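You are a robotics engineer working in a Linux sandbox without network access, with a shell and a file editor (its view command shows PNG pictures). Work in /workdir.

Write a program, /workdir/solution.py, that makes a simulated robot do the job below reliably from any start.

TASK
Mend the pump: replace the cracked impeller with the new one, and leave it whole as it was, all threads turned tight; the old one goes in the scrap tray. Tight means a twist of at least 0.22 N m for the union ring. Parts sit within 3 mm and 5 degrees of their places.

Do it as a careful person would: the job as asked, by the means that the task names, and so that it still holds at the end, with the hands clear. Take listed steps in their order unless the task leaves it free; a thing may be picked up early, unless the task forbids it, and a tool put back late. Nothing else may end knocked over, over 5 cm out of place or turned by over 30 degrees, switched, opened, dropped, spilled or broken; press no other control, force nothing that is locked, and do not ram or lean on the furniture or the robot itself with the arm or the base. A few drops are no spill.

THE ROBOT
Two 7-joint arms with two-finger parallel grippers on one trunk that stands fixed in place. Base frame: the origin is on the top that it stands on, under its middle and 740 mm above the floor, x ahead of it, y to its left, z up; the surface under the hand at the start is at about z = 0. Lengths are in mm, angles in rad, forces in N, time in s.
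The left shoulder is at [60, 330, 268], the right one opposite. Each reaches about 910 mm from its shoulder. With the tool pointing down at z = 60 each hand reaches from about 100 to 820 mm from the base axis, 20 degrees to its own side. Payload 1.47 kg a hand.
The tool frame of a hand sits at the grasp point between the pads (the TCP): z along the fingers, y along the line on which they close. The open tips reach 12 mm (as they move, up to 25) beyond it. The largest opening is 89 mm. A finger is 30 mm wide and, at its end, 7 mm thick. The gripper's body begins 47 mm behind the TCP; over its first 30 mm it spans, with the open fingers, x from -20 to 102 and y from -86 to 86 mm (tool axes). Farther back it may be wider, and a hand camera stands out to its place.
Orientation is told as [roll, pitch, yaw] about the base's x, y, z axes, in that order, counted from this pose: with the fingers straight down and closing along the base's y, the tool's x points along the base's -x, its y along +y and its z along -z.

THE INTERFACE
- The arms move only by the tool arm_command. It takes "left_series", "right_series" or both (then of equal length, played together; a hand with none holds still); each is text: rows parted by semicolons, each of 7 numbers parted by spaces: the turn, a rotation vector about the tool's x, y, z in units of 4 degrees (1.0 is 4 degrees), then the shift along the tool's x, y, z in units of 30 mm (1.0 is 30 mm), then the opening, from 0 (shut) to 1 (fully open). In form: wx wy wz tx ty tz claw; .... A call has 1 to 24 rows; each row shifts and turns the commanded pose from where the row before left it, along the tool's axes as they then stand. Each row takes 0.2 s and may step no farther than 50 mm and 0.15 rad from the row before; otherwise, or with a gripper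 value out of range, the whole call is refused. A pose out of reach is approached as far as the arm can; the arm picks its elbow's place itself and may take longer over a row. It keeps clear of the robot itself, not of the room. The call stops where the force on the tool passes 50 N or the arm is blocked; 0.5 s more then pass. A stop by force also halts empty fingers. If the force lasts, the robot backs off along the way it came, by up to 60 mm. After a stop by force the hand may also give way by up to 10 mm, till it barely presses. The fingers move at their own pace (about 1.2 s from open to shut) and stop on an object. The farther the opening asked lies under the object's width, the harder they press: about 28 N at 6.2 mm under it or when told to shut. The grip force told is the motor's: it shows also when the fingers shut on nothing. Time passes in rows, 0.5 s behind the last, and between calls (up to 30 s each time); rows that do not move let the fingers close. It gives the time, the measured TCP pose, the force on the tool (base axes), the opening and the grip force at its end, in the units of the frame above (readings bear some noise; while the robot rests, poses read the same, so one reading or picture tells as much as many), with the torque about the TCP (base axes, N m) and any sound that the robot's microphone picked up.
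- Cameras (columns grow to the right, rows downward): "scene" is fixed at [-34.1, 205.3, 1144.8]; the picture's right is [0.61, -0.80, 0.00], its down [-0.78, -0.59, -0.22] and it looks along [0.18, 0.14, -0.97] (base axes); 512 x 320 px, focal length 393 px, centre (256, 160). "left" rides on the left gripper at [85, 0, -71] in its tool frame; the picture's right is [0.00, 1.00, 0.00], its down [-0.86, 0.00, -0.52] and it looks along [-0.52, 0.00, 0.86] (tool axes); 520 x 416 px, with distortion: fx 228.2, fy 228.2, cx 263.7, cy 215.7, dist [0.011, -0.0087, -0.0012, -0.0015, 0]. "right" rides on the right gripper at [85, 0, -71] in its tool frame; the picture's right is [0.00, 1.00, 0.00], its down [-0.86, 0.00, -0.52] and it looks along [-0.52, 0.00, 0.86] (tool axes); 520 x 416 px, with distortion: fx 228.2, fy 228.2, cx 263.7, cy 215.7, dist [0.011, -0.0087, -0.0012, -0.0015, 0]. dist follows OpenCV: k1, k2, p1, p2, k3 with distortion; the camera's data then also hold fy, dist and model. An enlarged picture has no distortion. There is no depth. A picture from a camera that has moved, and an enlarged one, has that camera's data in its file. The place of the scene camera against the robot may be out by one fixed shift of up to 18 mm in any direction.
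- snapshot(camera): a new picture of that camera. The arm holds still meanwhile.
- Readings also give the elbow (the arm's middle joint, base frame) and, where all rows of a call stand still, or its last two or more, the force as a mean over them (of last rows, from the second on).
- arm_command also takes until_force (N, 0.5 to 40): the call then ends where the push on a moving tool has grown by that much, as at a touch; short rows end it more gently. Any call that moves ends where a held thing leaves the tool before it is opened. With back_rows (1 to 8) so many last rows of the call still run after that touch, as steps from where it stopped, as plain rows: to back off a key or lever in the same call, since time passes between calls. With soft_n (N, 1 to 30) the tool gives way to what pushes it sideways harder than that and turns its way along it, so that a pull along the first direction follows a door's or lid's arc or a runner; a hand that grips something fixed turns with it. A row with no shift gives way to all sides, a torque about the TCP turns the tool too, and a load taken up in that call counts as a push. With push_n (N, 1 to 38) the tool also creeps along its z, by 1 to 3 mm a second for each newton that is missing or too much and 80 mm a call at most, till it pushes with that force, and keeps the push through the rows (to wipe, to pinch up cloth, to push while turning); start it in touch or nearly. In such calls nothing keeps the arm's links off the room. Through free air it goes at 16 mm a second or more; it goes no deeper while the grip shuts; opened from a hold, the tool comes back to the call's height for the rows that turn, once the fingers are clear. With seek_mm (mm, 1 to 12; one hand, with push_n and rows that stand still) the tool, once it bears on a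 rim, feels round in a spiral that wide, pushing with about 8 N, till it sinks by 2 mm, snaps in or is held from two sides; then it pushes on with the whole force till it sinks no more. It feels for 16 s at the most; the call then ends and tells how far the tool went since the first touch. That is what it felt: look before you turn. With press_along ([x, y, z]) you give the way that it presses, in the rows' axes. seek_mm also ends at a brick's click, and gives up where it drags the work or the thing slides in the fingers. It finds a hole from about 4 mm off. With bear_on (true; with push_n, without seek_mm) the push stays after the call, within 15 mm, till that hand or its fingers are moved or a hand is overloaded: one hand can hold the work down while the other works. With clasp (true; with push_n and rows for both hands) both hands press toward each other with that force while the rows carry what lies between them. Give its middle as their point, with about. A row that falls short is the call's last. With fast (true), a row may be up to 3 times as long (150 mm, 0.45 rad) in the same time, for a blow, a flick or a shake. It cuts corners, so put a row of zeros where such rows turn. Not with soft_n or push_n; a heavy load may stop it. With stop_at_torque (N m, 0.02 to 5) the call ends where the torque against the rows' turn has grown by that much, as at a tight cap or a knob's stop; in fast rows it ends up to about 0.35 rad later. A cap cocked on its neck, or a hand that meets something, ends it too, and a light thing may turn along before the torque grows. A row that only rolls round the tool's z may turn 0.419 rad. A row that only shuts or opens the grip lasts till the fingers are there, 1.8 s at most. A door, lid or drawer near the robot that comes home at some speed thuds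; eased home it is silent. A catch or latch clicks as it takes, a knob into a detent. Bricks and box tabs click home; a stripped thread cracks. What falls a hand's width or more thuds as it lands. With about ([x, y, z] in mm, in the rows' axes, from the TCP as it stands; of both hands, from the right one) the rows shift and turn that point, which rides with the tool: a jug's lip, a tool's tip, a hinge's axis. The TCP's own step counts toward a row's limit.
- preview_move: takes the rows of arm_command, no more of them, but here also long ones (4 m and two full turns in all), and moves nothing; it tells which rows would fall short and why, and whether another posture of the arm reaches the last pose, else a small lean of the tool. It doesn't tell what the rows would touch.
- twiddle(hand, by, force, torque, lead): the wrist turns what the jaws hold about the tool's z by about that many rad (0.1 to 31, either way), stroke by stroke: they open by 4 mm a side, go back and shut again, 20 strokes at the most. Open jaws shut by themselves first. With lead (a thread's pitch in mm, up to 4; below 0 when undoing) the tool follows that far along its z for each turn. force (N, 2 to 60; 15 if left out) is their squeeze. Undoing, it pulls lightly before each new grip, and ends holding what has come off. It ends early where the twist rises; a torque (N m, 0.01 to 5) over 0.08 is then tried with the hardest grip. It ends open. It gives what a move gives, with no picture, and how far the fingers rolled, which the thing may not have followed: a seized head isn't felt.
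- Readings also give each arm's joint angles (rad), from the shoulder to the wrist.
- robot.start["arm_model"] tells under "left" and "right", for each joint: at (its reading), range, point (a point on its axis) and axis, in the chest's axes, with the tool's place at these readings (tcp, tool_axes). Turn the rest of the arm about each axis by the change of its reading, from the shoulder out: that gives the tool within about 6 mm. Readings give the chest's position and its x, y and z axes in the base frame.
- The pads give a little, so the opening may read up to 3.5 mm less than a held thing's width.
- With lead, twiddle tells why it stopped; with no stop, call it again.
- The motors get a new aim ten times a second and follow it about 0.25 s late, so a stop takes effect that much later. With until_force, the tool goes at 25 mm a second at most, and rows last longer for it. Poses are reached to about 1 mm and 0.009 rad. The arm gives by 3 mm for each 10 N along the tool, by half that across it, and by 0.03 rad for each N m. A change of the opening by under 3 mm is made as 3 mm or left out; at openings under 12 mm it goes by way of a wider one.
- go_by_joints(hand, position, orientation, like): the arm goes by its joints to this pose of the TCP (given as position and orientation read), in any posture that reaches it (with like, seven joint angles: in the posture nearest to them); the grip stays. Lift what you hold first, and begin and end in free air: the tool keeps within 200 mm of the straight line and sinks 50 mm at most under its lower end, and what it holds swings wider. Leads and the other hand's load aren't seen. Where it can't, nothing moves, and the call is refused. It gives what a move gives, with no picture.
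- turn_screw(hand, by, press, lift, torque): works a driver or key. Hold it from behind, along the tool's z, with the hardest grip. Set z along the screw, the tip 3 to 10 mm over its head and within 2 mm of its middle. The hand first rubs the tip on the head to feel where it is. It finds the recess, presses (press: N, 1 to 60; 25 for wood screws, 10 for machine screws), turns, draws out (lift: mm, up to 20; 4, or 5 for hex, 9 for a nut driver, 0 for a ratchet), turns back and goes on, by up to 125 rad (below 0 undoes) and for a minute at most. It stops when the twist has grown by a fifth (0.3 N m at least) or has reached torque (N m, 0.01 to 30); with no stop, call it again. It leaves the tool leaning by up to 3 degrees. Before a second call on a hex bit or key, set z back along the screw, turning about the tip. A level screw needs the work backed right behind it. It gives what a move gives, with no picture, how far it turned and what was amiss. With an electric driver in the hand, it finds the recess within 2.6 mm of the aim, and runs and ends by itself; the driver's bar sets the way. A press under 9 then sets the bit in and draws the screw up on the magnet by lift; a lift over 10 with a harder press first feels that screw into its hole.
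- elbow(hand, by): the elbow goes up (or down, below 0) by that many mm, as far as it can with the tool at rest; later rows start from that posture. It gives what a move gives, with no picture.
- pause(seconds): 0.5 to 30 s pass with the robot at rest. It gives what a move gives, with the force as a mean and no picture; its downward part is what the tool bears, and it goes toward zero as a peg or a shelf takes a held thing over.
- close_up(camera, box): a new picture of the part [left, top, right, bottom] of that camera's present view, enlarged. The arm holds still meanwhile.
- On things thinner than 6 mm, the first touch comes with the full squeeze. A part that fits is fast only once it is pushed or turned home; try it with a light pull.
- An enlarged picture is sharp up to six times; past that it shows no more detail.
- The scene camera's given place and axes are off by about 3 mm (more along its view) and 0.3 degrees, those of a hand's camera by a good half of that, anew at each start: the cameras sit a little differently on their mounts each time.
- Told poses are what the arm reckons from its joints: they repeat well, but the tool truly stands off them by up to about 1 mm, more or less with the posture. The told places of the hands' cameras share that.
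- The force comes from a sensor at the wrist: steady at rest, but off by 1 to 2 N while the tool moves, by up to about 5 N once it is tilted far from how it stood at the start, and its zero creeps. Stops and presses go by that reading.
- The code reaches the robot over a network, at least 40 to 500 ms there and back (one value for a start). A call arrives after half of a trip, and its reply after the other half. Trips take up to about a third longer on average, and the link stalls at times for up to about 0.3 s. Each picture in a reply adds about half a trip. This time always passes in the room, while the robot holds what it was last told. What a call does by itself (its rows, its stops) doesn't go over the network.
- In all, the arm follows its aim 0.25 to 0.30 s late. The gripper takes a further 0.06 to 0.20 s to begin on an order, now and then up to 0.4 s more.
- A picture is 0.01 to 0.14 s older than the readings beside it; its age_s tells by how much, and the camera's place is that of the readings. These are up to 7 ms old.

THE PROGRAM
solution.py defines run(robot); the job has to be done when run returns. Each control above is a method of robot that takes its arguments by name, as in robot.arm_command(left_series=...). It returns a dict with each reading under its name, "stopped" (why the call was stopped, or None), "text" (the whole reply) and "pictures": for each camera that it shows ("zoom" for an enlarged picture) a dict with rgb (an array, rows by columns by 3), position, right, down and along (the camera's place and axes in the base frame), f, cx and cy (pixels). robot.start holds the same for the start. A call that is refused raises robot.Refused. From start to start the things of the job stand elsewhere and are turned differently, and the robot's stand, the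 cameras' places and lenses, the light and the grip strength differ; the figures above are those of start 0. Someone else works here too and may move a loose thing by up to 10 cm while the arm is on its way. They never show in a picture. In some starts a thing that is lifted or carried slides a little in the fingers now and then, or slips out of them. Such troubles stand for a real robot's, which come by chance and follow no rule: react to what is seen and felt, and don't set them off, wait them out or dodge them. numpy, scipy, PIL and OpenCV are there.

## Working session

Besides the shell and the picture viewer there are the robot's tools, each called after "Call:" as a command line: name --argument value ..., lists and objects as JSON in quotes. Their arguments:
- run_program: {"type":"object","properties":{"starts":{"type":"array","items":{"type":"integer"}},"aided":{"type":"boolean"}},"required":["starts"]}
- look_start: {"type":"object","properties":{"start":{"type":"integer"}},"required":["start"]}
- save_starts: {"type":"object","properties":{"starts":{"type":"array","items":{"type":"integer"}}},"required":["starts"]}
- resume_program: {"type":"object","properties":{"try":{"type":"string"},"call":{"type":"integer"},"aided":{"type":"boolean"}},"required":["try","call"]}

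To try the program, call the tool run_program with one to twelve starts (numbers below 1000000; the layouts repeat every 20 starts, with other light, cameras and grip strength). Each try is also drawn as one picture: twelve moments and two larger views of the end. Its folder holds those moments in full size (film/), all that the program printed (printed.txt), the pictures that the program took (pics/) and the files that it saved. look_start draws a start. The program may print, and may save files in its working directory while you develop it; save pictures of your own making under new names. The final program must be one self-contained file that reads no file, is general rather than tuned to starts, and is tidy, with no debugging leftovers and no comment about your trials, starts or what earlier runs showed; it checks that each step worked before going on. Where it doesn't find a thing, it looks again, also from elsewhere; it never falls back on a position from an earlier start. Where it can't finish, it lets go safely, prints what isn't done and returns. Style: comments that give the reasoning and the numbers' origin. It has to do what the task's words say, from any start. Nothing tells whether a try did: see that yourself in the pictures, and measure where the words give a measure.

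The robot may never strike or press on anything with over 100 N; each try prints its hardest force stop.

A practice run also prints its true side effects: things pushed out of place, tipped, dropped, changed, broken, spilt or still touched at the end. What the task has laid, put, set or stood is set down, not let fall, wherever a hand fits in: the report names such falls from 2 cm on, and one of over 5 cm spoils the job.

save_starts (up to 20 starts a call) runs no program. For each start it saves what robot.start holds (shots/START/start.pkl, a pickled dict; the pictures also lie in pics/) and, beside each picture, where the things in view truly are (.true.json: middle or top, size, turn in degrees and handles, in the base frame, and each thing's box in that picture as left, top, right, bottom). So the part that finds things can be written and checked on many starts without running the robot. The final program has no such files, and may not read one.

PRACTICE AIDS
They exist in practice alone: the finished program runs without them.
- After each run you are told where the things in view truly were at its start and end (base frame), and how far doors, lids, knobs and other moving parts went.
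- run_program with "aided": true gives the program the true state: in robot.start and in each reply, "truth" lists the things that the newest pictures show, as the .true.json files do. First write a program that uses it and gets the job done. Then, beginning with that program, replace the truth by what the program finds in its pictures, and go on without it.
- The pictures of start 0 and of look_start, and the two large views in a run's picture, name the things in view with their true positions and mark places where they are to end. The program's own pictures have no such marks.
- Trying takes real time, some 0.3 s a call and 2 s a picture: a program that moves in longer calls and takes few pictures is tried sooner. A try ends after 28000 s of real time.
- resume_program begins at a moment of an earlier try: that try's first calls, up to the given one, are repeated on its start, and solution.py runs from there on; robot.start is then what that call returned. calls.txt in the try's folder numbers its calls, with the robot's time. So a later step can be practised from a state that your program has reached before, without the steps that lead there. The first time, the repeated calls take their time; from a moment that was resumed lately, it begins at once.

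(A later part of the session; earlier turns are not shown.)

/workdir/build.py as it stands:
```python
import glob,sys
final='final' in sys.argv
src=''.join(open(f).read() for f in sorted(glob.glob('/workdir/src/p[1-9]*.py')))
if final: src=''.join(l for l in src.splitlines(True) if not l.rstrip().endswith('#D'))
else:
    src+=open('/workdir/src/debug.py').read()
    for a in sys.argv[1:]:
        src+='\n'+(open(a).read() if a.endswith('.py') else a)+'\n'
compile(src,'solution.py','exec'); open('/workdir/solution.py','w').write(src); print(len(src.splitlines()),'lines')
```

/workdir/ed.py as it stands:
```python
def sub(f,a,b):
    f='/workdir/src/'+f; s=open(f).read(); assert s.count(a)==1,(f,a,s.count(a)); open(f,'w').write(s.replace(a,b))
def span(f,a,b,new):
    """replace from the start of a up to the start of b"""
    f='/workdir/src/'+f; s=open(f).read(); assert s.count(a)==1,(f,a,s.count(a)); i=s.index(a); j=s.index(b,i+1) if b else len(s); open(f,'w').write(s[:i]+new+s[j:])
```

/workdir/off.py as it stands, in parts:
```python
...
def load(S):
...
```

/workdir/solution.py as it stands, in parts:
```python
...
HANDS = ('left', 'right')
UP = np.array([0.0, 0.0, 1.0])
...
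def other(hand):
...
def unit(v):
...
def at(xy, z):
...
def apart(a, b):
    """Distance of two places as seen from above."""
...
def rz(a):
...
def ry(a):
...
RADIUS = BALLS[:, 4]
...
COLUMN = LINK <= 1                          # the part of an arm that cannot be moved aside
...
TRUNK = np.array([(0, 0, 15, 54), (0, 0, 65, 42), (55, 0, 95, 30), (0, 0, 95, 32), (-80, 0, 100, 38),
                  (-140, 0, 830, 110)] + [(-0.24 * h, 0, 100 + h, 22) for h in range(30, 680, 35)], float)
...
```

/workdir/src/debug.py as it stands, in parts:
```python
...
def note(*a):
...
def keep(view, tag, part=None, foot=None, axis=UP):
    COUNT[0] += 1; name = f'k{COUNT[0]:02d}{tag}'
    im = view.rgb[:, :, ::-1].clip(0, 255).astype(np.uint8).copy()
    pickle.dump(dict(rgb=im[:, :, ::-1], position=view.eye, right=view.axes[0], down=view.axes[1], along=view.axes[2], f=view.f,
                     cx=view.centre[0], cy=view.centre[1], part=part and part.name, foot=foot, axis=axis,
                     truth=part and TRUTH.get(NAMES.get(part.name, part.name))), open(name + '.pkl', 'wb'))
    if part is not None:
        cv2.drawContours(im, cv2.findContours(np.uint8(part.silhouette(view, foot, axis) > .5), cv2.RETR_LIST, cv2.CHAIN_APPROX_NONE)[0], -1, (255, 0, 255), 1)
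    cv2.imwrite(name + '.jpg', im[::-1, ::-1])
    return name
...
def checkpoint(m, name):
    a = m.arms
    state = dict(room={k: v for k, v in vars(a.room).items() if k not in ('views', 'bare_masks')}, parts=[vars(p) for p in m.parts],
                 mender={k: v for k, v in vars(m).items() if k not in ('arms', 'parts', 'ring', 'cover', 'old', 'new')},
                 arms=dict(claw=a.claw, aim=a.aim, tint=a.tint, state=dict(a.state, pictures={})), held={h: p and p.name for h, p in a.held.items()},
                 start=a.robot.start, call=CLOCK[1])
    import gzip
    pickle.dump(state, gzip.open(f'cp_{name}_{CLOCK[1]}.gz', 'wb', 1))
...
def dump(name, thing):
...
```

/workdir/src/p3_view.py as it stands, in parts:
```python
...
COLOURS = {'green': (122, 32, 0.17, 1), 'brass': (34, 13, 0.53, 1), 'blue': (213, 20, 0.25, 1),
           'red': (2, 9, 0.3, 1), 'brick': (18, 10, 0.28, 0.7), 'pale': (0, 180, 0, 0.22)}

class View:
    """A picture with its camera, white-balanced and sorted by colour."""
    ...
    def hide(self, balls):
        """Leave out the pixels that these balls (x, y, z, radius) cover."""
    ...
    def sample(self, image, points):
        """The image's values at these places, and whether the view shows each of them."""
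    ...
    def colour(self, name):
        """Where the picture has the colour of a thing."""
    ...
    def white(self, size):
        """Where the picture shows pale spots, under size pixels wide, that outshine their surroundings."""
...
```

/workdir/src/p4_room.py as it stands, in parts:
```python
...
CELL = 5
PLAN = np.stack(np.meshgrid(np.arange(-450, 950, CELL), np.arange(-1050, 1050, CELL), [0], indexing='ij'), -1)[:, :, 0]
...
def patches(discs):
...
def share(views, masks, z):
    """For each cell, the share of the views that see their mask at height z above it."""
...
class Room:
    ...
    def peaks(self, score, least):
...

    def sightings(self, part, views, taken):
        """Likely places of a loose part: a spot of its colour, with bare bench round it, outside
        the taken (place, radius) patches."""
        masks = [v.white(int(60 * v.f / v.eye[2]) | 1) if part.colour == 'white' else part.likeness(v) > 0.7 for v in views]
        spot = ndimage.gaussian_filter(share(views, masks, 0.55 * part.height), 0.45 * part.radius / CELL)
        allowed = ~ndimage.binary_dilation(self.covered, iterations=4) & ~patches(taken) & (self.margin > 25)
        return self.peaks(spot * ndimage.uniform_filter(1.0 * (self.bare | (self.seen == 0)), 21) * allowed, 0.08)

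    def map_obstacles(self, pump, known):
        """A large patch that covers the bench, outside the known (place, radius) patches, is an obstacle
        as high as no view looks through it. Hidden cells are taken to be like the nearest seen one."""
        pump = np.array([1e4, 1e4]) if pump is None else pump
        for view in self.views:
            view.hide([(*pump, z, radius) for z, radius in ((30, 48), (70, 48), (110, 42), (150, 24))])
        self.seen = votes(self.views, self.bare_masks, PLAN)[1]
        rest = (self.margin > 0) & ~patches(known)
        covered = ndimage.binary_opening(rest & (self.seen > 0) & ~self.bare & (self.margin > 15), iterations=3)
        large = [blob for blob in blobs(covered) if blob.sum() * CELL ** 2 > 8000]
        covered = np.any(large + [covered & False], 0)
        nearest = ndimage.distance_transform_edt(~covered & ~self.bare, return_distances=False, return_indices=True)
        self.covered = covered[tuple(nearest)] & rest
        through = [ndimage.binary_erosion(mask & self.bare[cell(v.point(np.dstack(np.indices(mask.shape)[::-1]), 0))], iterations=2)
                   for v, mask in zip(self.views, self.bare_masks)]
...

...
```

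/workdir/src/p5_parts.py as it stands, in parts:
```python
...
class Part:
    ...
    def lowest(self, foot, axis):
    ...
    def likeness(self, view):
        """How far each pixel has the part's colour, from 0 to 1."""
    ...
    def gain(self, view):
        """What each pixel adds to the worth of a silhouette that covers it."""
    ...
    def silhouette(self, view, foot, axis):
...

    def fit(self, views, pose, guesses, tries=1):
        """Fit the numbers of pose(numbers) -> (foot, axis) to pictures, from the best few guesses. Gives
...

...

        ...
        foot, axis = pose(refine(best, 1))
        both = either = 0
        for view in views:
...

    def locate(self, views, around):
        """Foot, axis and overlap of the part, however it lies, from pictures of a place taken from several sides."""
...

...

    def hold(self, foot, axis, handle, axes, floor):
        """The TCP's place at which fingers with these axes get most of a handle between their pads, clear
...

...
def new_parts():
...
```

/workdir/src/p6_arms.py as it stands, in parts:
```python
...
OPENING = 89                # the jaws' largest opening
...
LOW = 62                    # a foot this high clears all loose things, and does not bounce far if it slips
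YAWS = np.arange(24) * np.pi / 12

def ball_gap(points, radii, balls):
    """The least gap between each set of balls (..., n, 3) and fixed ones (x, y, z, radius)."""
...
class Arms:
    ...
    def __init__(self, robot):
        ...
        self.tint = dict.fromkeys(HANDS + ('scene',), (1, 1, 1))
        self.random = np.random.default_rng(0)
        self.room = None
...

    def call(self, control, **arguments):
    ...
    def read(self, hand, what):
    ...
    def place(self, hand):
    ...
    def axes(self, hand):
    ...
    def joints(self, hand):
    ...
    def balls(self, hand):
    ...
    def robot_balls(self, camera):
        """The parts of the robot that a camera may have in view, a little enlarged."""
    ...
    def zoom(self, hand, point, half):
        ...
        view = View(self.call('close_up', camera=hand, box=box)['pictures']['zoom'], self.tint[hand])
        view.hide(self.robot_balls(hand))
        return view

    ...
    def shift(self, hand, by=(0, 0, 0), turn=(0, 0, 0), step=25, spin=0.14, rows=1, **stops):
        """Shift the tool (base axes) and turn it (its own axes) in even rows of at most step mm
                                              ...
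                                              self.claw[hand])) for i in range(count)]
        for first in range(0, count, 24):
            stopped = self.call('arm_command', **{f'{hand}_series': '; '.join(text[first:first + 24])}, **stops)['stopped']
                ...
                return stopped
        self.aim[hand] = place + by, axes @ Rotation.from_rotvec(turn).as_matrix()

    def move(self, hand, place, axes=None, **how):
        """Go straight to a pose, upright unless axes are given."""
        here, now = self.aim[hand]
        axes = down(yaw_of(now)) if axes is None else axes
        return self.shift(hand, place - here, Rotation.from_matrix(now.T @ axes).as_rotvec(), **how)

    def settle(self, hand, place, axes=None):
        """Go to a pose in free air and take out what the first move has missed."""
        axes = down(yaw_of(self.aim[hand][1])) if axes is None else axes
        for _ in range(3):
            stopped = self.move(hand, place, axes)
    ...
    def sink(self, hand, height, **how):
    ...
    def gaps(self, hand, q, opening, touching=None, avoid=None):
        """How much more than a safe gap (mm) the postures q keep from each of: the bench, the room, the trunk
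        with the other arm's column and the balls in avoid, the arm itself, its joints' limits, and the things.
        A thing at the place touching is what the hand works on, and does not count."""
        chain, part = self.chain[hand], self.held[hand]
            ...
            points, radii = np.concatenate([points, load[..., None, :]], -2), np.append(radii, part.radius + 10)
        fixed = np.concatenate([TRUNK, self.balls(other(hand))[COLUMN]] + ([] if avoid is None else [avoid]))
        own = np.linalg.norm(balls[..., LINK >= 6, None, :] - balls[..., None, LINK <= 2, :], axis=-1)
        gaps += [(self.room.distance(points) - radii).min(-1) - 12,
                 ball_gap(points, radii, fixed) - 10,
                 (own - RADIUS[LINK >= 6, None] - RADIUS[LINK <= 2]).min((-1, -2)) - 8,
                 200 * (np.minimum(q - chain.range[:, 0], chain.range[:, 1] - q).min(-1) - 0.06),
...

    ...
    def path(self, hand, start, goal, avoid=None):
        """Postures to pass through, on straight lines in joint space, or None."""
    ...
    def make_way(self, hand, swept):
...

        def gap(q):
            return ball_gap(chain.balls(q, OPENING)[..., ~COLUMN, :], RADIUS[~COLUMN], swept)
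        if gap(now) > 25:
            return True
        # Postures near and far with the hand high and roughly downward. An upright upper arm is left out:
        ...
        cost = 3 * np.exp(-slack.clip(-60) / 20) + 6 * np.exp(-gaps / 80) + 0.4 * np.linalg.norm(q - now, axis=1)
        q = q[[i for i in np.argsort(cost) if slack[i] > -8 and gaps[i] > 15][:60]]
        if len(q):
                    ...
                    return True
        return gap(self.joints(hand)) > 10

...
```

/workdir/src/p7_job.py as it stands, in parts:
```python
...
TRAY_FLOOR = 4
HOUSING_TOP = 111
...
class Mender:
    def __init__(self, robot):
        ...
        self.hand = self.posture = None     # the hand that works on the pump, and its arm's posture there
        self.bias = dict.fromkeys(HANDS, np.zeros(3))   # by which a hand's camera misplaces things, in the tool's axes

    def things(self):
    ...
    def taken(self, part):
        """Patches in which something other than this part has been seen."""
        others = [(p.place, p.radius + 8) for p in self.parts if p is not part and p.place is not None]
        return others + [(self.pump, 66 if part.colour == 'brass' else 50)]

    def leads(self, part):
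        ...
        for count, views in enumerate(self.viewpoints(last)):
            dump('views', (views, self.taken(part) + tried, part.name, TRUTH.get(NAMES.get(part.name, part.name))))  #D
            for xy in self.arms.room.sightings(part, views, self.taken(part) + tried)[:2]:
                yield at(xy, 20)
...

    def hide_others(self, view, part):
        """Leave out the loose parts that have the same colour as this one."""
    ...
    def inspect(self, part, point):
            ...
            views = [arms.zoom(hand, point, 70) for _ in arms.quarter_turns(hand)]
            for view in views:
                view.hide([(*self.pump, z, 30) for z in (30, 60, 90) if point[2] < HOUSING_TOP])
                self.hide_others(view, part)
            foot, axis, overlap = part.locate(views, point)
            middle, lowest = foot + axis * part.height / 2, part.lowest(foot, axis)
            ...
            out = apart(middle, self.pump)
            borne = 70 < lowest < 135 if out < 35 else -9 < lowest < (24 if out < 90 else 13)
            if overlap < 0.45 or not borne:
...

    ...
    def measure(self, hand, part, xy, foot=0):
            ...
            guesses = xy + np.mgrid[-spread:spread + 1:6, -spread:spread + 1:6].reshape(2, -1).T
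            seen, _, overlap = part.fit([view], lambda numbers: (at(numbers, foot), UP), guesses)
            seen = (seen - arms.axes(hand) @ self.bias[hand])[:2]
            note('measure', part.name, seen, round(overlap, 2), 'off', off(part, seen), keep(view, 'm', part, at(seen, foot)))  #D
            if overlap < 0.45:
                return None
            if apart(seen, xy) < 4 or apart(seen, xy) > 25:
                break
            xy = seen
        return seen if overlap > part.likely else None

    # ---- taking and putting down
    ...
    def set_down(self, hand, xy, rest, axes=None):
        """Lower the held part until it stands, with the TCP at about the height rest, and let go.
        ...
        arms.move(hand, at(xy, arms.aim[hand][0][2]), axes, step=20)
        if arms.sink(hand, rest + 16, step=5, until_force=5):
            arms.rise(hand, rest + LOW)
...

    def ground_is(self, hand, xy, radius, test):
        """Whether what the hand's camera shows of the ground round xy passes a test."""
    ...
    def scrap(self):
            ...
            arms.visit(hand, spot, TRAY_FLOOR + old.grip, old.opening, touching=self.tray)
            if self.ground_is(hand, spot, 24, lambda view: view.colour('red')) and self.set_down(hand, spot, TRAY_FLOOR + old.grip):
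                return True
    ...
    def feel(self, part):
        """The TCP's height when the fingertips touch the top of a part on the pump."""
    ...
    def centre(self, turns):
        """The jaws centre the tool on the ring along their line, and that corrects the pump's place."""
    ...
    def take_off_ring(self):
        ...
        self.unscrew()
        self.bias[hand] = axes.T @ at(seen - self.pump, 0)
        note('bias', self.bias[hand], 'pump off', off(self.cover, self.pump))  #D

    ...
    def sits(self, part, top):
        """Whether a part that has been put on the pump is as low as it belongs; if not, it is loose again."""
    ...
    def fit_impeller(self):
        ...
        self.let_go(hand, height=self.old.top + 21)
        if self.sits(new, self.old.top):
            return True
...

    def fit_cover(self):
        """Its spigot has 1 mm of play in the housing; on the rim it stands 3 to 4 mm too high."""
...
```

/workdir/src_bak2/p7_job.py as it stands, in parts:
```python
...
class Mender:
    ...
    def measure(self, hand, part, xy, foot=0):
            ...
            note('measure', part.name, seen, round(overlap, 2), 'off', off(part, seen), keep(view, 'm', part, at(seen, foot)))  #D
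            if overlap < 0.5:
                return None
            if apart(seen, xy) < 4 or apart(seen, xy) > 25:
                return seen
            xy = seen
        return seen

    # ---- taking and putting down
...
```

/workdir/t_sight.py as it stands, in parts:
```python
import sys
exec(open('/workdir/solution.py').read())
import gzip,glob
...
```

View /tmp/m.png

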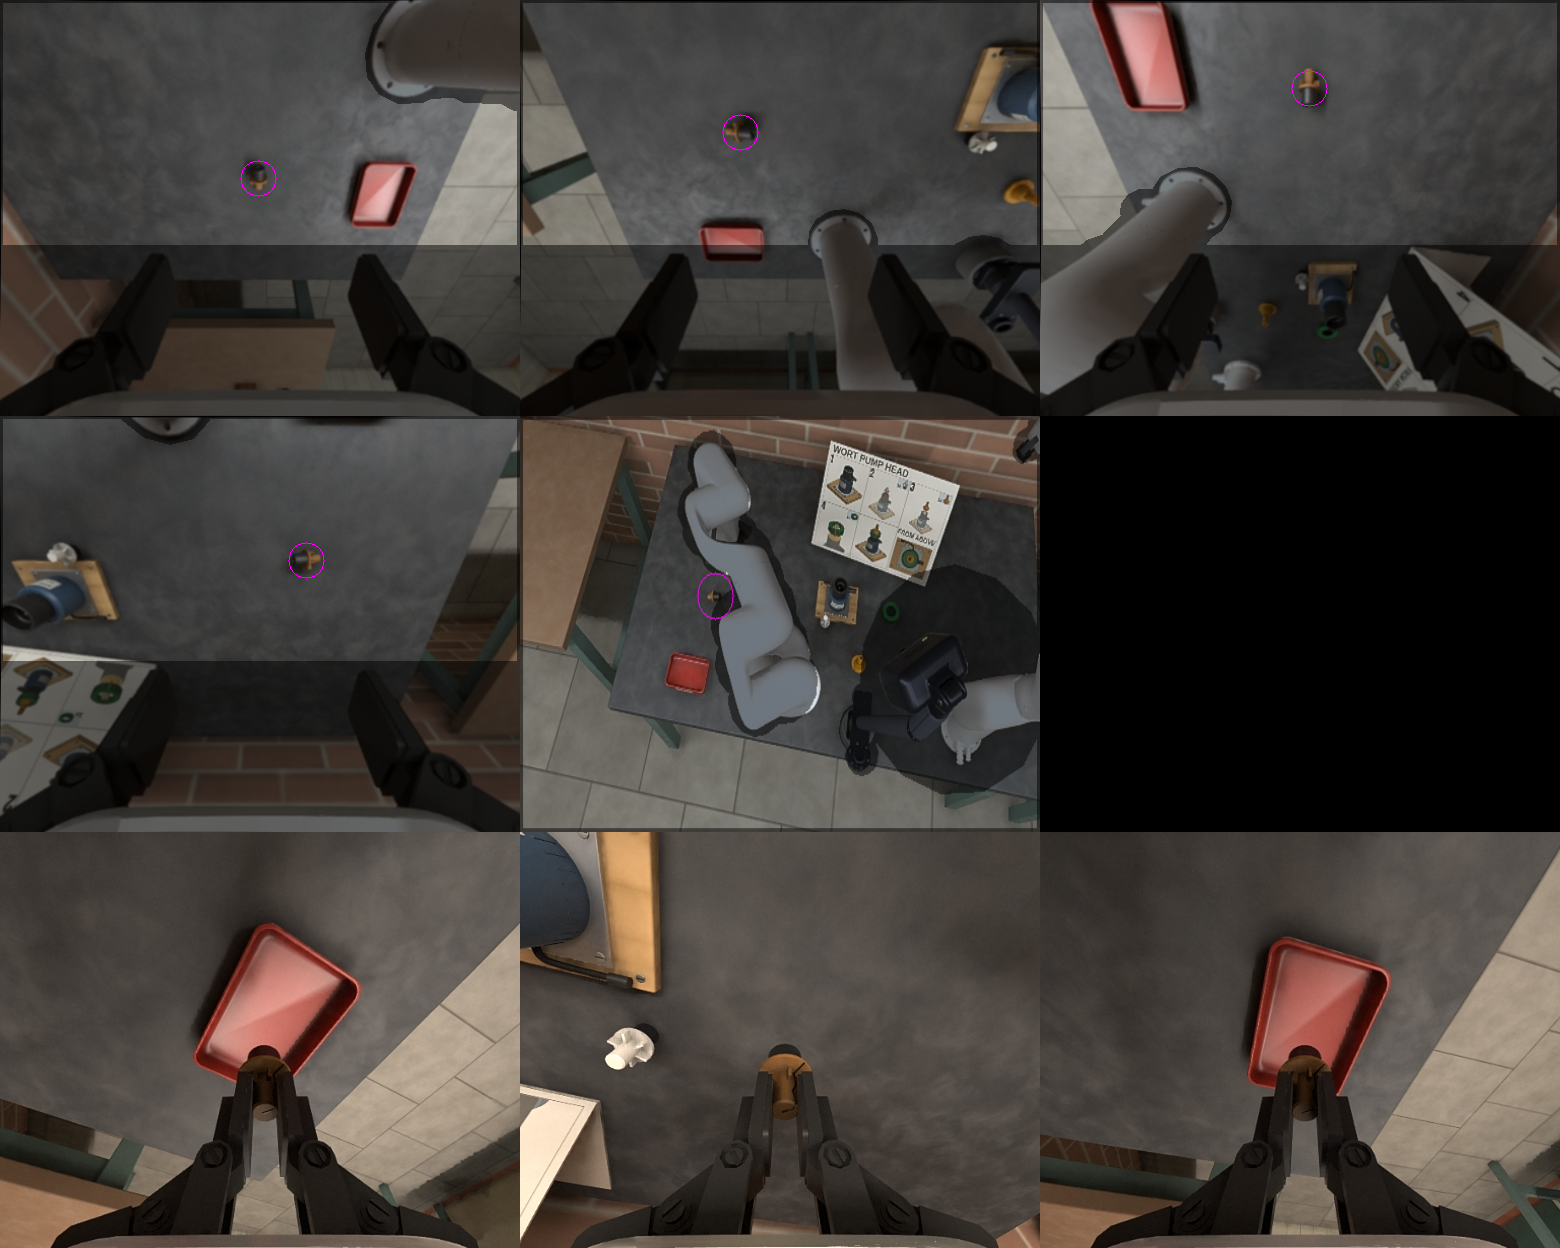

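```bash
cd /workdir && cat > /tmp/e4.py <<'E'
import sys; sys.path.insert(0,'/workdir')
from ed import *
# ---- arms
span('p6_arms.py',"        for first in range(0, count, 24):","    def move(self",
'''        self.aim[hand] = place + by, axes @ Rotation.from_rotvec(turn).as_matrix()
        for first in range(0, count, 24):
            stopped = self.call('arm_command', **{f'{hand}_series': '; '.join(text[first:first + 24])}, **stops)['stopped']
            if stopped:
                break
        # A load makes the arm give way by 0.3 mm for each newton; a greater miss means that it could go no farther.
        miss = np.linalg.norm(self.place(hand) - place - by) - 0.4 * np.linalg.norm(self.read(hand, 'wrist_force'))
        if stopped or miss > 6 or 'push_n' in stops:
            self.aim[hand] = self.pose(hand)
            return stopped or 'it fell short'

''')
sub('p6_arms.py',"""        fixed = np.concatenate([TRUNK, self.balls(other(hand))[COLUMN]] + ([] if avoid is None else [avoid]))
""","""        arm = self.balls(other(hand))[COLUMN] if avoid is None else avoid
""")
sub('p6_arms.py',"                 ball_gap(points, radii, fixed) - 10,\n","                 ball_gap(points, radii, TRUNK) - 10, ball_gap(points, radii, arm) - ARM_GAP,\n")
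sub('p6_arms.py',"""the bench, the room, the trunk
        with the other arm's column and the balls in avoid, the arm itself, its joints' limits, and the things.
        A thing at the place touching is what the hand works on, and does not count.\"\"\"""",
"""the bench, the room, the trunk,
        the other arm's column (or the balls in avoid), the arm itself, its joints' limits, and the things.
        A thing at the place touching is what the hand works on, and does not count.\"\"\"""")
sub('p6_arms.py',"YAWS = np.arange","ARM_GAP = 30                # the robot will not bring the balls of its two arms closer than this\nYAWS = np.arange")
sub('p6_arms.py',"        if gap(now) > 25:\n","        if gap(now) > ARM_GAP + 12:\n")
sub('p6_arms.py',"slack[i] > -8 and gaps[i] > 15]","slack[i] > -8 and gaps[i] > ARM_GAP]")
sub('p6_arms.py',"return gap(self.joints(hand)) > 10","return gap(self.joints(hand)) > ARM_GAP - 10")
sub('p6_arms.py',"ball_gap(chain.balls(q, OPENING)[..., ~COLUMN, :], RADIUS[~COLUMN], swept)","ball_gap(chain.balls(q, OPENING)[..., ~COLUMN, :], RADIUS[~COLUMN], swept)")
sub('p6_arms.py',"        self.random = np.random","        self.bias = dict.fromkeys(HANDS, np.zeros(3))   # by which a hand's camera misplaces things, in the tool's axes\n        self.random = np.random")
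sub('p6_arms.py',"        view.hide(self.robot_balls(hand))\n","        view.eye -= self.axes(hand) @ self.bias[hand]\n        view.hide(self.robot_balls(hand))\n")
sub('p7_job.py',"        self.bias = dict.fromkeys(HANDS, np.zeros(3))   # by which a hand's camera misplaces things, in the tool's axes\n","")
sub('p7_job.py',"            seen = (seen - arms.axes(hand) @ self.bias[hand])[:2]\n","            seen = seen[:2]\n")
sub('p7_job.py',"        self.bias[hand] = axes.T @ at(seen - self.pump, 0)\n        note('bias', self.bias[hand],","        arms.bias[hand] = axes.T @ at(seen - self.pump, 0)\n        note('bias', arms.bias[hand],")
# ---- locate
span('p5_parts.py',"    def fit(self, views","        both = either = 0",
'''    def fit(self, views, pose, groups, tries=1):
        """Fit the numbers of pose(numbers) -> (foot, axis) to pictures, beginning at the best guess in each
        of the most promising groups. Gives that pose and its overlap with the pictures (1 is perfect)."""
        gains = [self.gain(view) for view in views]

        def loss(numbers):
            return -sum(np.vdot(self.silhouette(view, *pose(numbers)), gain) for view, gain in zip(views, gains))

        def refine(numbers, step):
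            simplex = numbers + step * np.vstack([0 * numbers, np.eye(len(numbers))])
            return optimize.minimize(loss, numbers, method='Nelder-Mead', options={
                'initial_simplex': simplex, 'xatol': 0.08 * step, 'fatol': np.inf, 'maxfev': 250}).x
        guesses = sorted((min(group, key=loss) for group in groups), key=loss)
        best = min((refine(np.array(numbers, float), 4) for numbers in guesses[:tries]), key=loss)
        foot, axis = pose(refine(best, 1))
''')
span('p5_parts.py',"    def locate(self, views","    def hold(",
'''    def locate(self, views, around, floor):
        """Foot, axis and overlap of the part, however it lies above a floor, from pictures of a place taken
        from several sides."""
        middle = np.concatenate(self.outline)[:, 1].mean()
        grid = at(around, floor) + np.mgrid[-60:61:4, -60:61:4, 8:(70 if floor else 46):4].reshape(3, -1).T
        score = 0
        for view in views:
            blur = 0.6 * self.radius * view.f / np.linalg.norm(around - view.eye)
            spot = (self.likeness(view) if self.colour == 'white' else self.gain(view).clip(0)) * view.shown
            # A spot of the part's size counts, a wider area of its colour does not.
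            value, shown = view.sample(cv2.GaussianBlur(spot, (0, 0), blur) - 0.7 * cv2.blur(spot, (int(8 * blur),) * 2), grid)
            score = score + np.sqrt(value.clip(0) * shown)

        def pose(numbers):                  # the axis as a vector of 30 mm, so that all numbers weigh alike
            axis = unit(numbers[3:])
            foot = numbers[:3] - middle * axis
            return foot + max(0, floor - 3 - self.lowest(foot, axis)) * UP, axis
        groups = [[np.append(grid[score.argmax()], 30 * rz(turn) @ ry(tilt) @ UP)
                   for turn in np.linspace(0, 2 * np.pi, 1 + round(12 * np.sin(tilt)), endpoint=False)]
                  for tilt in np.radians([0, 25, 51, 76, 111, 145, 180])]
        return self.fit(views, pose, groups, tries=4)

''')
sub('p7_job.py',"part.locate(views, point)","part.locate(views, point, 0 if point[2] < HOUSING_TOP else part.seat)")
sub('p7_job.py',"(at(numbers, foot), UP), guesses)","(at(numbers, foot), UP), [guesses])")
sub('p7_job.py',"else -9 < lowest < (24 if out < 90 else 13)","else lowest < (24 if out < 90 else 13)")
sub('p7_job.py',"""            if overlap < 0.45:
                return None
            if apart(seen, xy) < 4 or apart(seen, xy) > 25:
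                break
            xy = seen
        return seen if overlap > part.likely else None
""","""            if overlap < 0.5:
                return None
            if apart(seen, xy) < 4 or apart(seen, xy) > 25:
                break
            xy = seen
        return seen
""")
# ---- sightings
span('p4_room.py',"    def sightings(self","    def map_obstacles(",
'''    def sightings(self, part, views, taken, last=None):
        """Likely places of a loose part, standing or lying: a spot of its colour with bare bench round it,
        outside the taken (place, radius) patches, and rather near its last place than far from it."""
        masks = [v.white(int(60 * v.f / v.eye[2]) | 1) if part.colour == 'white' else part.likeness(v) > 0.7 for v in views]
        spot = np.max([ndimage.gaussian_filter(share(views, masks, z * part.height), 0.45 * part.radius / CELL) for z in (0.3, 0.55)], 0)
        if last is not None:
            spot *= 0.7 + 1.3 * np.exp(-np.linalg.norm(PLAN[..., :2] - last[:2], axis=-1) / 200)
        allowed = ~ndimage.binary_dilation(self.covered, iterations=3) & ~patches(taken) & (self.margin > 12)
        return self.peaks(spot * ndimage.uniform_filter(1.0 * (self.bare | (self.seen == 0)), 21) * allowed, 0.08)

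''')
sub('p7_job.py',"            dump('views'","            for view in views:\n                self.hide_others(view, part)\n            dump('views'")
sub('p7_job.py',"self.taken(part) + tried)[:2]:","self.taken(part) + tried, last)[:2]:")
sub('p7_job.py',"(self.pump, 66 if part.colour == 'brass' else 50)","(self.pump, 84 if part.colour == 'brass' else 50)")
sub('p7_job.py',"""            if self.ground_is(hand, spot, 24, lambda view: view.colour('red')) and self.set_down(hand, spot, TRAY_FLOOR + old.grip):""",
"""            red = self.ground_is(hand, spot, 24, lambda view: view.colour('red') | (view.light > 160))     # or glaring
            if red and self.set_down(hand, spot, TRAY_FLOOR + old.grip):""")
sub('p3_view.py',"'red': (2, 9, 0.3, 1)","'red': (2, 9, 0.22, 1)")
sub('p7_job.py',"        if arms.sink(hand, rest + 16, step=5, until_force=5):","        slide = part.height - part.handles[0][0]        # so far it may have slid down in the fingers\n        if arms.sink(hand, rest + slide + 2, step=5, until_force=5):")
span('p7_job.py',"        if self.sits(new, self.old.top):","    def fit_cover(",
'''        if 0.5 < self.feel(new) - self.old.top < 17:    # it is not quite home, so the fingertips press on its stem
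            note('press')  #D
            arms.shift(hand, -5 * UP)
            arms.shift(hand, rows=12, push_n=38)
        return self.sits(new, self.old.top)

''')
sub('debug.py',"cy=view.centre[1], part=","cy=view.centre[1], shown=np.packbits(view.shown), part=")
sub('debug.py',"arms=dict(claw=a.claw, aim=a.aim,","arms=dict(claw=a.claw, bias=a.bias, aim=a.aim,")
E
python /tmp/e4.py && python build.py && python t_sight.py runs/026_start19/views_222.gz && cat t_plan.py && cat > t_loc.py <<'E'
# offline re-fit of the recorded locate pictures
import sys,re,glob,time
exec(open('/workdir/solution.py').read())
from multiprocessing import Pool
def cases(pat):
    for d in sorted(glob.glob(pat)):
        L=[l for l in open(d+'/log.txt') if ' locate ' in l]
        ks=sorted(glob.glob(d+'/k*.pkl'),key=lambda f:int(re.search(r'k(\d+)',os.path.basename(f))[1]))
        firsts=[int(re.search(r'k(\d+)l',l)[1]) for l in L]
        for l,n in zip(L,firsts):
            fs=[]
            for k in range(n,n+4):
                f=f'{d}/k{k:02d}l.pkl'
                if (k>n and k in firsts) or not os.path.exists(f): break
                fs.append(f)
            yield fs,np.array([float(x) for x in re.search(r'\[(.*?)\]',l)[1].split()])
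def views_of(fs):
    ps=[pickle.load(open(f,'rb')) for f in fs]; vs=[]
    for p in ps:
        v=View(p)
        if 'shown' in p: v.shown=np.unpackbits(p['shown'])[:v.shown.size].reshape(v.shown.shape)>0
        vs.append(v)
    return vs,[x for x in new_parts() if x.name==ps[0]['part']][0],ps[-1]['truth']
def one(c):
    cv2.setNumThreads(1)
    fs,point=c; vs,part,t=views_of(fs); t0=time.time()
    foot,axis,ov=part.locate(vs,point,0 if point[2]<111 else part.seat)
    mid=foot+axis*part.height/2
    return fs,point,part.name,foot,axis,ov,t and np.linalg.norm(mid-t['centre']),t and t['tilt'],t and apart(point,t['centre']),time.time()-t0,part.lowest(foot,axis)
if __name__=='__main__':
    R=Pool(os.cpu_count()).map(one,[c for p in sys.argv[1:] for c in cases(p)])
    pickle.dump(R,open('/tmp/loc.pkl','wb'))
    print(len(R),'cases', np.mean([r[9] for r in R]))
    for r in R:
        if r[6] is not None and r[8]<60 and (r[6]>4 or abs(math.degrees(math.acos(r[4][2]))-r[7])>10): print('miss',r[0][0],r[2],f'ov {r[5]:.2f} err {r[6]:.1f} tilt {math.degrees(math.acos(r[4][2])):.0f}/{r[7]} lead {r[8]:.0f} low {r[10]:.0f}')
E
nproc; time python t_loc.py 'runs/02[3-6]*'
```

```text
1545 lines
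cracked impeller [283.0, 523.0, 15.0] [array([185.,  40.]), array([295., 165.]), array([285., 535.])]
from off import *
import time
def note(*a): pass
def watch(*a): pass
np.set_printoptions(precision=2)
class Fake:
    def __init__(s,st): s.start=st
def setup(S):
    V,T,st=load(S); M=Mender(Fake(st)); A=M.arms; A.room=R=Room(V)
    M.pump=R.pumps()[0]; M.tray=R.tray(V)
    R.map_obstacles(M.pump,[(M.pump,88),(M.tray,88),((60,330),70),((60,-330),70),((0,0),60)])
    M.new.place=R.sightings(M.new,V,M.taken(M.new))[0]
    return M,A,R,T
if __name__=='__main__':
  for S in map(int,sys.argv[1:]):
    M,A,R,T=setup(S)
    out=[]; t0=time.time()
    for h in HANDS:
        out.append(f'| {h} now {A.slack(h,A.joints(h),89):.0f}')
        for n,xy,low,op,roll,tch in (('pump',M.pump,126,73,np.pi/2,M.pump),('imp',M.new.place,59,34,0,M.new.place),('tray',M.tray_spot(h),63,34,0,M.tray)):
            o=A.options(h,xy,low,op,roll,None,tch) if xy is not None else []
            out.append(f'{n} {o[0][0]:.0f}' if o else f'{n} --')
            if o and o[0][0]<12: A.slack(h,o[0][1],op,tch); out[-1]+='('+'bench room fixed self lim str b o r c i t'.split()[np.array(A.gaps).min(1).argmin()]+')'
    M.choose_hand()
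    print(S,M.hand,*out,round(np.degrees(M.tray[2])),T['scrap'].get('turn'),round(time.time()-t0,1))
2
86 cases 0.8368093385252842
miss runs/023_start12/k03l.pkl cracked impeller ov 0.54 err 39.0 tilt 8/76 lead 11 low -3
miss runs/024_start12/k01l.pkl cracked impeller ov 0.54 err 35.9 tilt 9/76 lead 8 low -3
miss runs/024_start12/k07l.pkl cracked impeller ov 0.87 err 6.4 tilt 81/76 lead 5 low 6
miss runs/026_start11/k02l.pkl cover ov 0.85 err 4.5 tilt 16/0 lead 1 low -3
miss runs/026_start11/k06l.pkl cover ov 0.84 err 5.2 tilt 12/0 lead 60 low -3
miss runs/026_start11/k30l.pkl cover ov 0.94 err 9.6 tilt 0/0 lead 2 low 9
miss runs/026_start11/k34l.pkl cover ov 0.84 err 5.4 tilt 17/0 lead 15 low -3
miss runs/026_start11/k39l.pkl cover ov 0.83 err 4.4 tilt 15/0 lead 16 low -3
miss runs/026_start11/k47l.pkl cover ov 0.84 err 5.2 tilt 16/0 lead 17 low -3
miss runs/026_start11/k59l.pkl cover ov 0.83 err 3.0 tilt 14/0 lead 15 low -3
miss runs/026_start11/k67l.pkl cover ov 0.94 err 9.7 tilt 1/0 lead 21 low 9
miss runs/026_start11/k71l.pkl cover ov 0.93 err 10.2 tilt 1/0 lead 16 low 10
miss runs/026_start11/k79l.pkl cover ov 0.85 err 6.1 tilt 18/0 lead 26 low -3
miss runs/026_start11/k91l.pkl cover ov 0.84 err 5.6 tilt 17/0 lead 31 low -3
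miss runs/026_start11/k99l.pkl cover ov 0.85 err 5.6 tilt 17/0 lead 31 low -3
miss runs/026_start11/k111l.pkl cover ov 0.94 err 10.1 tilt 1/0 lead 22 low 10
miss runs/026_start11/k115l.pkl cover ov 0.83 err 3.0 tilt 11/0 lead 51 low -3
miss runs/026_start14/k06l.pkl cover ov 0.89 err 4.5 tilt 13/0 lead 5 low -3
miss runs/026_start14/k34l.pkl cover ov 0.89 err 4.1 tilt 12/0 lead 10 low -3
miss runs/026_start14/k42l.pkl cover ov 0.89 err 3.0 tilt 12/0 lead 15 low -3
miss runs/026_start14/k47l.pkl cover ov 0.89 err 4.5 tilt 12/0 lead 18 low -3
miss runs/026_start14/k59l.pkl cover ov 0.90 err 5.3 tilt 14/0 lead 21 low -3
miss runs/026_start14/k67l.pkl cover ov 0.95 err 5.5 tilt 1/0 lead 21 low 5
miss runs/026_start14/k75l.pkl cover ov 0.89 err 3.1 tilt 11/0 lead 16 low -3
miss runs/026_start14/k87l.pkl cover ov 0.89 err 3.7 tilt 12/0 lead 28 low -3
miss runs/026_start14/k95l.pkl cover ov 0.90 err 5.8 tilt 14/0 lead 27 low -3
miss runs/026_start14/k111l.pkl cover ov 0.89 err 2.8 tilt 10/0 lead 35 low -3
real	0m38.202s
user	1m11.559s
sys	0m1.323s
```

```bash
cd /workdir && cat > /tmp/e5.py <<'E'
import sys; sys.path.insert(0,'/workdir')
from ed import *
span('p5_parts.py',"        def pose(numbers):                  # the axis as","        return self.fit(views, pose, groups",
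'''        # The numbers are its middle's place, its lowest point's height, which may seem up to 10 mm under the
        # floor, and its axis as a vector of 30 mm, so that all weigh alike.
        def pose(numbers):
            axis = unit(numbers[3:])
            foot = at(numbers, 0) - middle * axis
            return foot + (floor - 10 + abs(numbers[2] - floor + 10) - self.lowest(foot, axis)) * UP, axis

        def guess(axis, centre=grid[score.argmax()]):
            return np.append(at(centre, max(floor, self.lowest(centre - middle * axis, axis))), 30 * axis)
        groups = [[guess(rz(turn) @ ry(tilt) @ UP) for turn in np.linspace(0, 2 * np.pi, 1 + round(12 * np.sin(tilt)), endpoint=False)]
                  for tilt in np.radians([0, 25, 51, 76, 111, 145, 180])]
''')
E
python /tmp/e5.py && python build.py && sed -i 's/(r\[6\]>4 or/(r[6]>12 or/' t_loc.py && time python t_loc.py 'runs/02[3-6]*' && cat > t_edge.py <<'E'
from t_loc import *
def edge(part,views,foot,axis,scale=0.3):
    good=total=0
    for view in views:
        mask=part.silhouette(view,foot,axis)
        blur=1.2*view.f/np.linalg.norm(foot-view.eye)
        rim=(cv2.morphologyEx(np.uint8(mask>0.5),cv2.MORPH_GRADIENT,np.ones((3,3)))>0)&view.shown
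        looks=np.dstack([np.log(view.rgb.clip(0)+15),part.likeness(view)])
        inside,outside=(cv2.GaussianBlur(looks*w[...,None],(0,0),blur)[rim]/cv2.GaussianBlur(w,(0,0),blur)[rim,None] for w in (mask,1-mask)) if rim.any() else (np.zeros((0,4)),)*2
        good+=(np.clip(abs(inside-outside)[:,:3].max(1)/scale,0,1)*np.clip(2*inside[:,3],0,1)).sum(); total+=rim.sum()
    return good/(total+50)
def f(r):
    vs,part,t=views_of(r[0]); return edge(part,vs,r[3],r[4])
if __name__=='__main__':
    R=pickle.load(open('/tmp/loc.pkl','rb')); E=Pool(2).map(f,R)
    for name in sorted({r[2] for r in R}):
        for tag,sel in (('true',lambda r:r[6] is not None and r[6]<13),('false',lambda r:r[6] is None or r[6]>=13)):
            x=sorted([(round(r[5],2),round(float(e),2),round(r[10])) for r,e in zip(R,E) if r[2]==name and sel(r)],key=lambda x:x[0]+x[1],reverse=tag=='false')
            print(name,tag,len(x),[(float(a),b,c) for a,b,c in x[:9]])
E
python t_edge.py; python t_plan.py 0 1 2 4 6 8 12 13 15
```

```text
1549 lines
86 cases 0.916690987209941
miss runs/023_start12/k03l.pkl cracked impeller ov 0.54 err 38.7 tilt 10/76 lead 11 low -5
miss runs/024_start12/k01l.pkl cracked impeller ov 0.54 err 35.8 tilt 10/76 lead 8 low -4
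cover true 34 [(0.9200000166893005, 0.75, 7), (0.7699999809265137, 0.97, -3), (0.7799999713897705, 0.98, -1), (0.9200000166893005, 0.85, 9), (0.9300000071525574, 0.84, 10), (0.7799999713897705, 0.99, -1), (0.7799999713897705, 0.99, -1), (0.7799999713897705, 0.99, -1), (0.7799999713897705, 0.99, -1)]
cover false 33 [(0.6299999952316284, 0.7, 34), (0.6399999856948853, 0.52, 110), (0.6000000238418579, 0.29, -10), (0.550000011920929, 0.34, -10), (0.5600000023841858, 0.3, -10), (0.5600000023841858, 0.28, -10), (0.5400000214576721, 0.29, -10), (0.5299999713897705, 0.3, -10), (0.5400000214576721, 0.28, -10)]
cracked impeller true 4 [(0.8700000047683716, 0.74, 6), (0.800000011920929, 0.85, -5), (0.8600000143051147, 0.86, -5), (0.9300000071525574, 0.84, -6)]
cracked impeller false 4 [(0.5400000214576721, 0.55, -5), (0.5400000214576721, 0.52, -4), (0.5199999809265137, 0.52, -10), (0.5400000214576721, 0.3, -10)]
new impeller true 1 [(0.75, 0.56, -1)]
new impeller false 9 [(0.4300000071525574, 0.46, 1), (0.46000000834465027, 0.38, 70), (0.4699999988079071, 0.36, 8), (0.46000000834465027, 0.34, -5), (0.5699999928474426, 0.14, 1), (0.49000000953674316, 0.18, 9), (0.33000001311302185, 0.24, 30), (0.3799999952316284, 0.17, 9), (0.3400000035762787, 0.14, 135)]
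union ring true 1 [(0.8999999761581421, 0.89, -1)]
union ring false 0 []
0 left | left now 97 pump 82 imp 42 tray 40 | right now 92 pump 105 imp 45 tray -- 90 None 0.8
real	0m41.457s
user	1m18.661s
sys	0m1.202s
Traceback (most recent call last):
  File "/workdir/t_plan.py", line 23, in <module>
    if o and o[0][0]<12: A.slack(h,o[0][1],op,tch); out[-1]+='('+'bench room fixed self lim str b o r c i t'.split()[np.array(A.gaps).min(1).argmin()]+')'
                                                                                                                     ~~~~~~~~~~~~~~~~~~~~^^^
numpy.exceptions.AxisError: axis 1 is out of bounds for array of dimension 0
```

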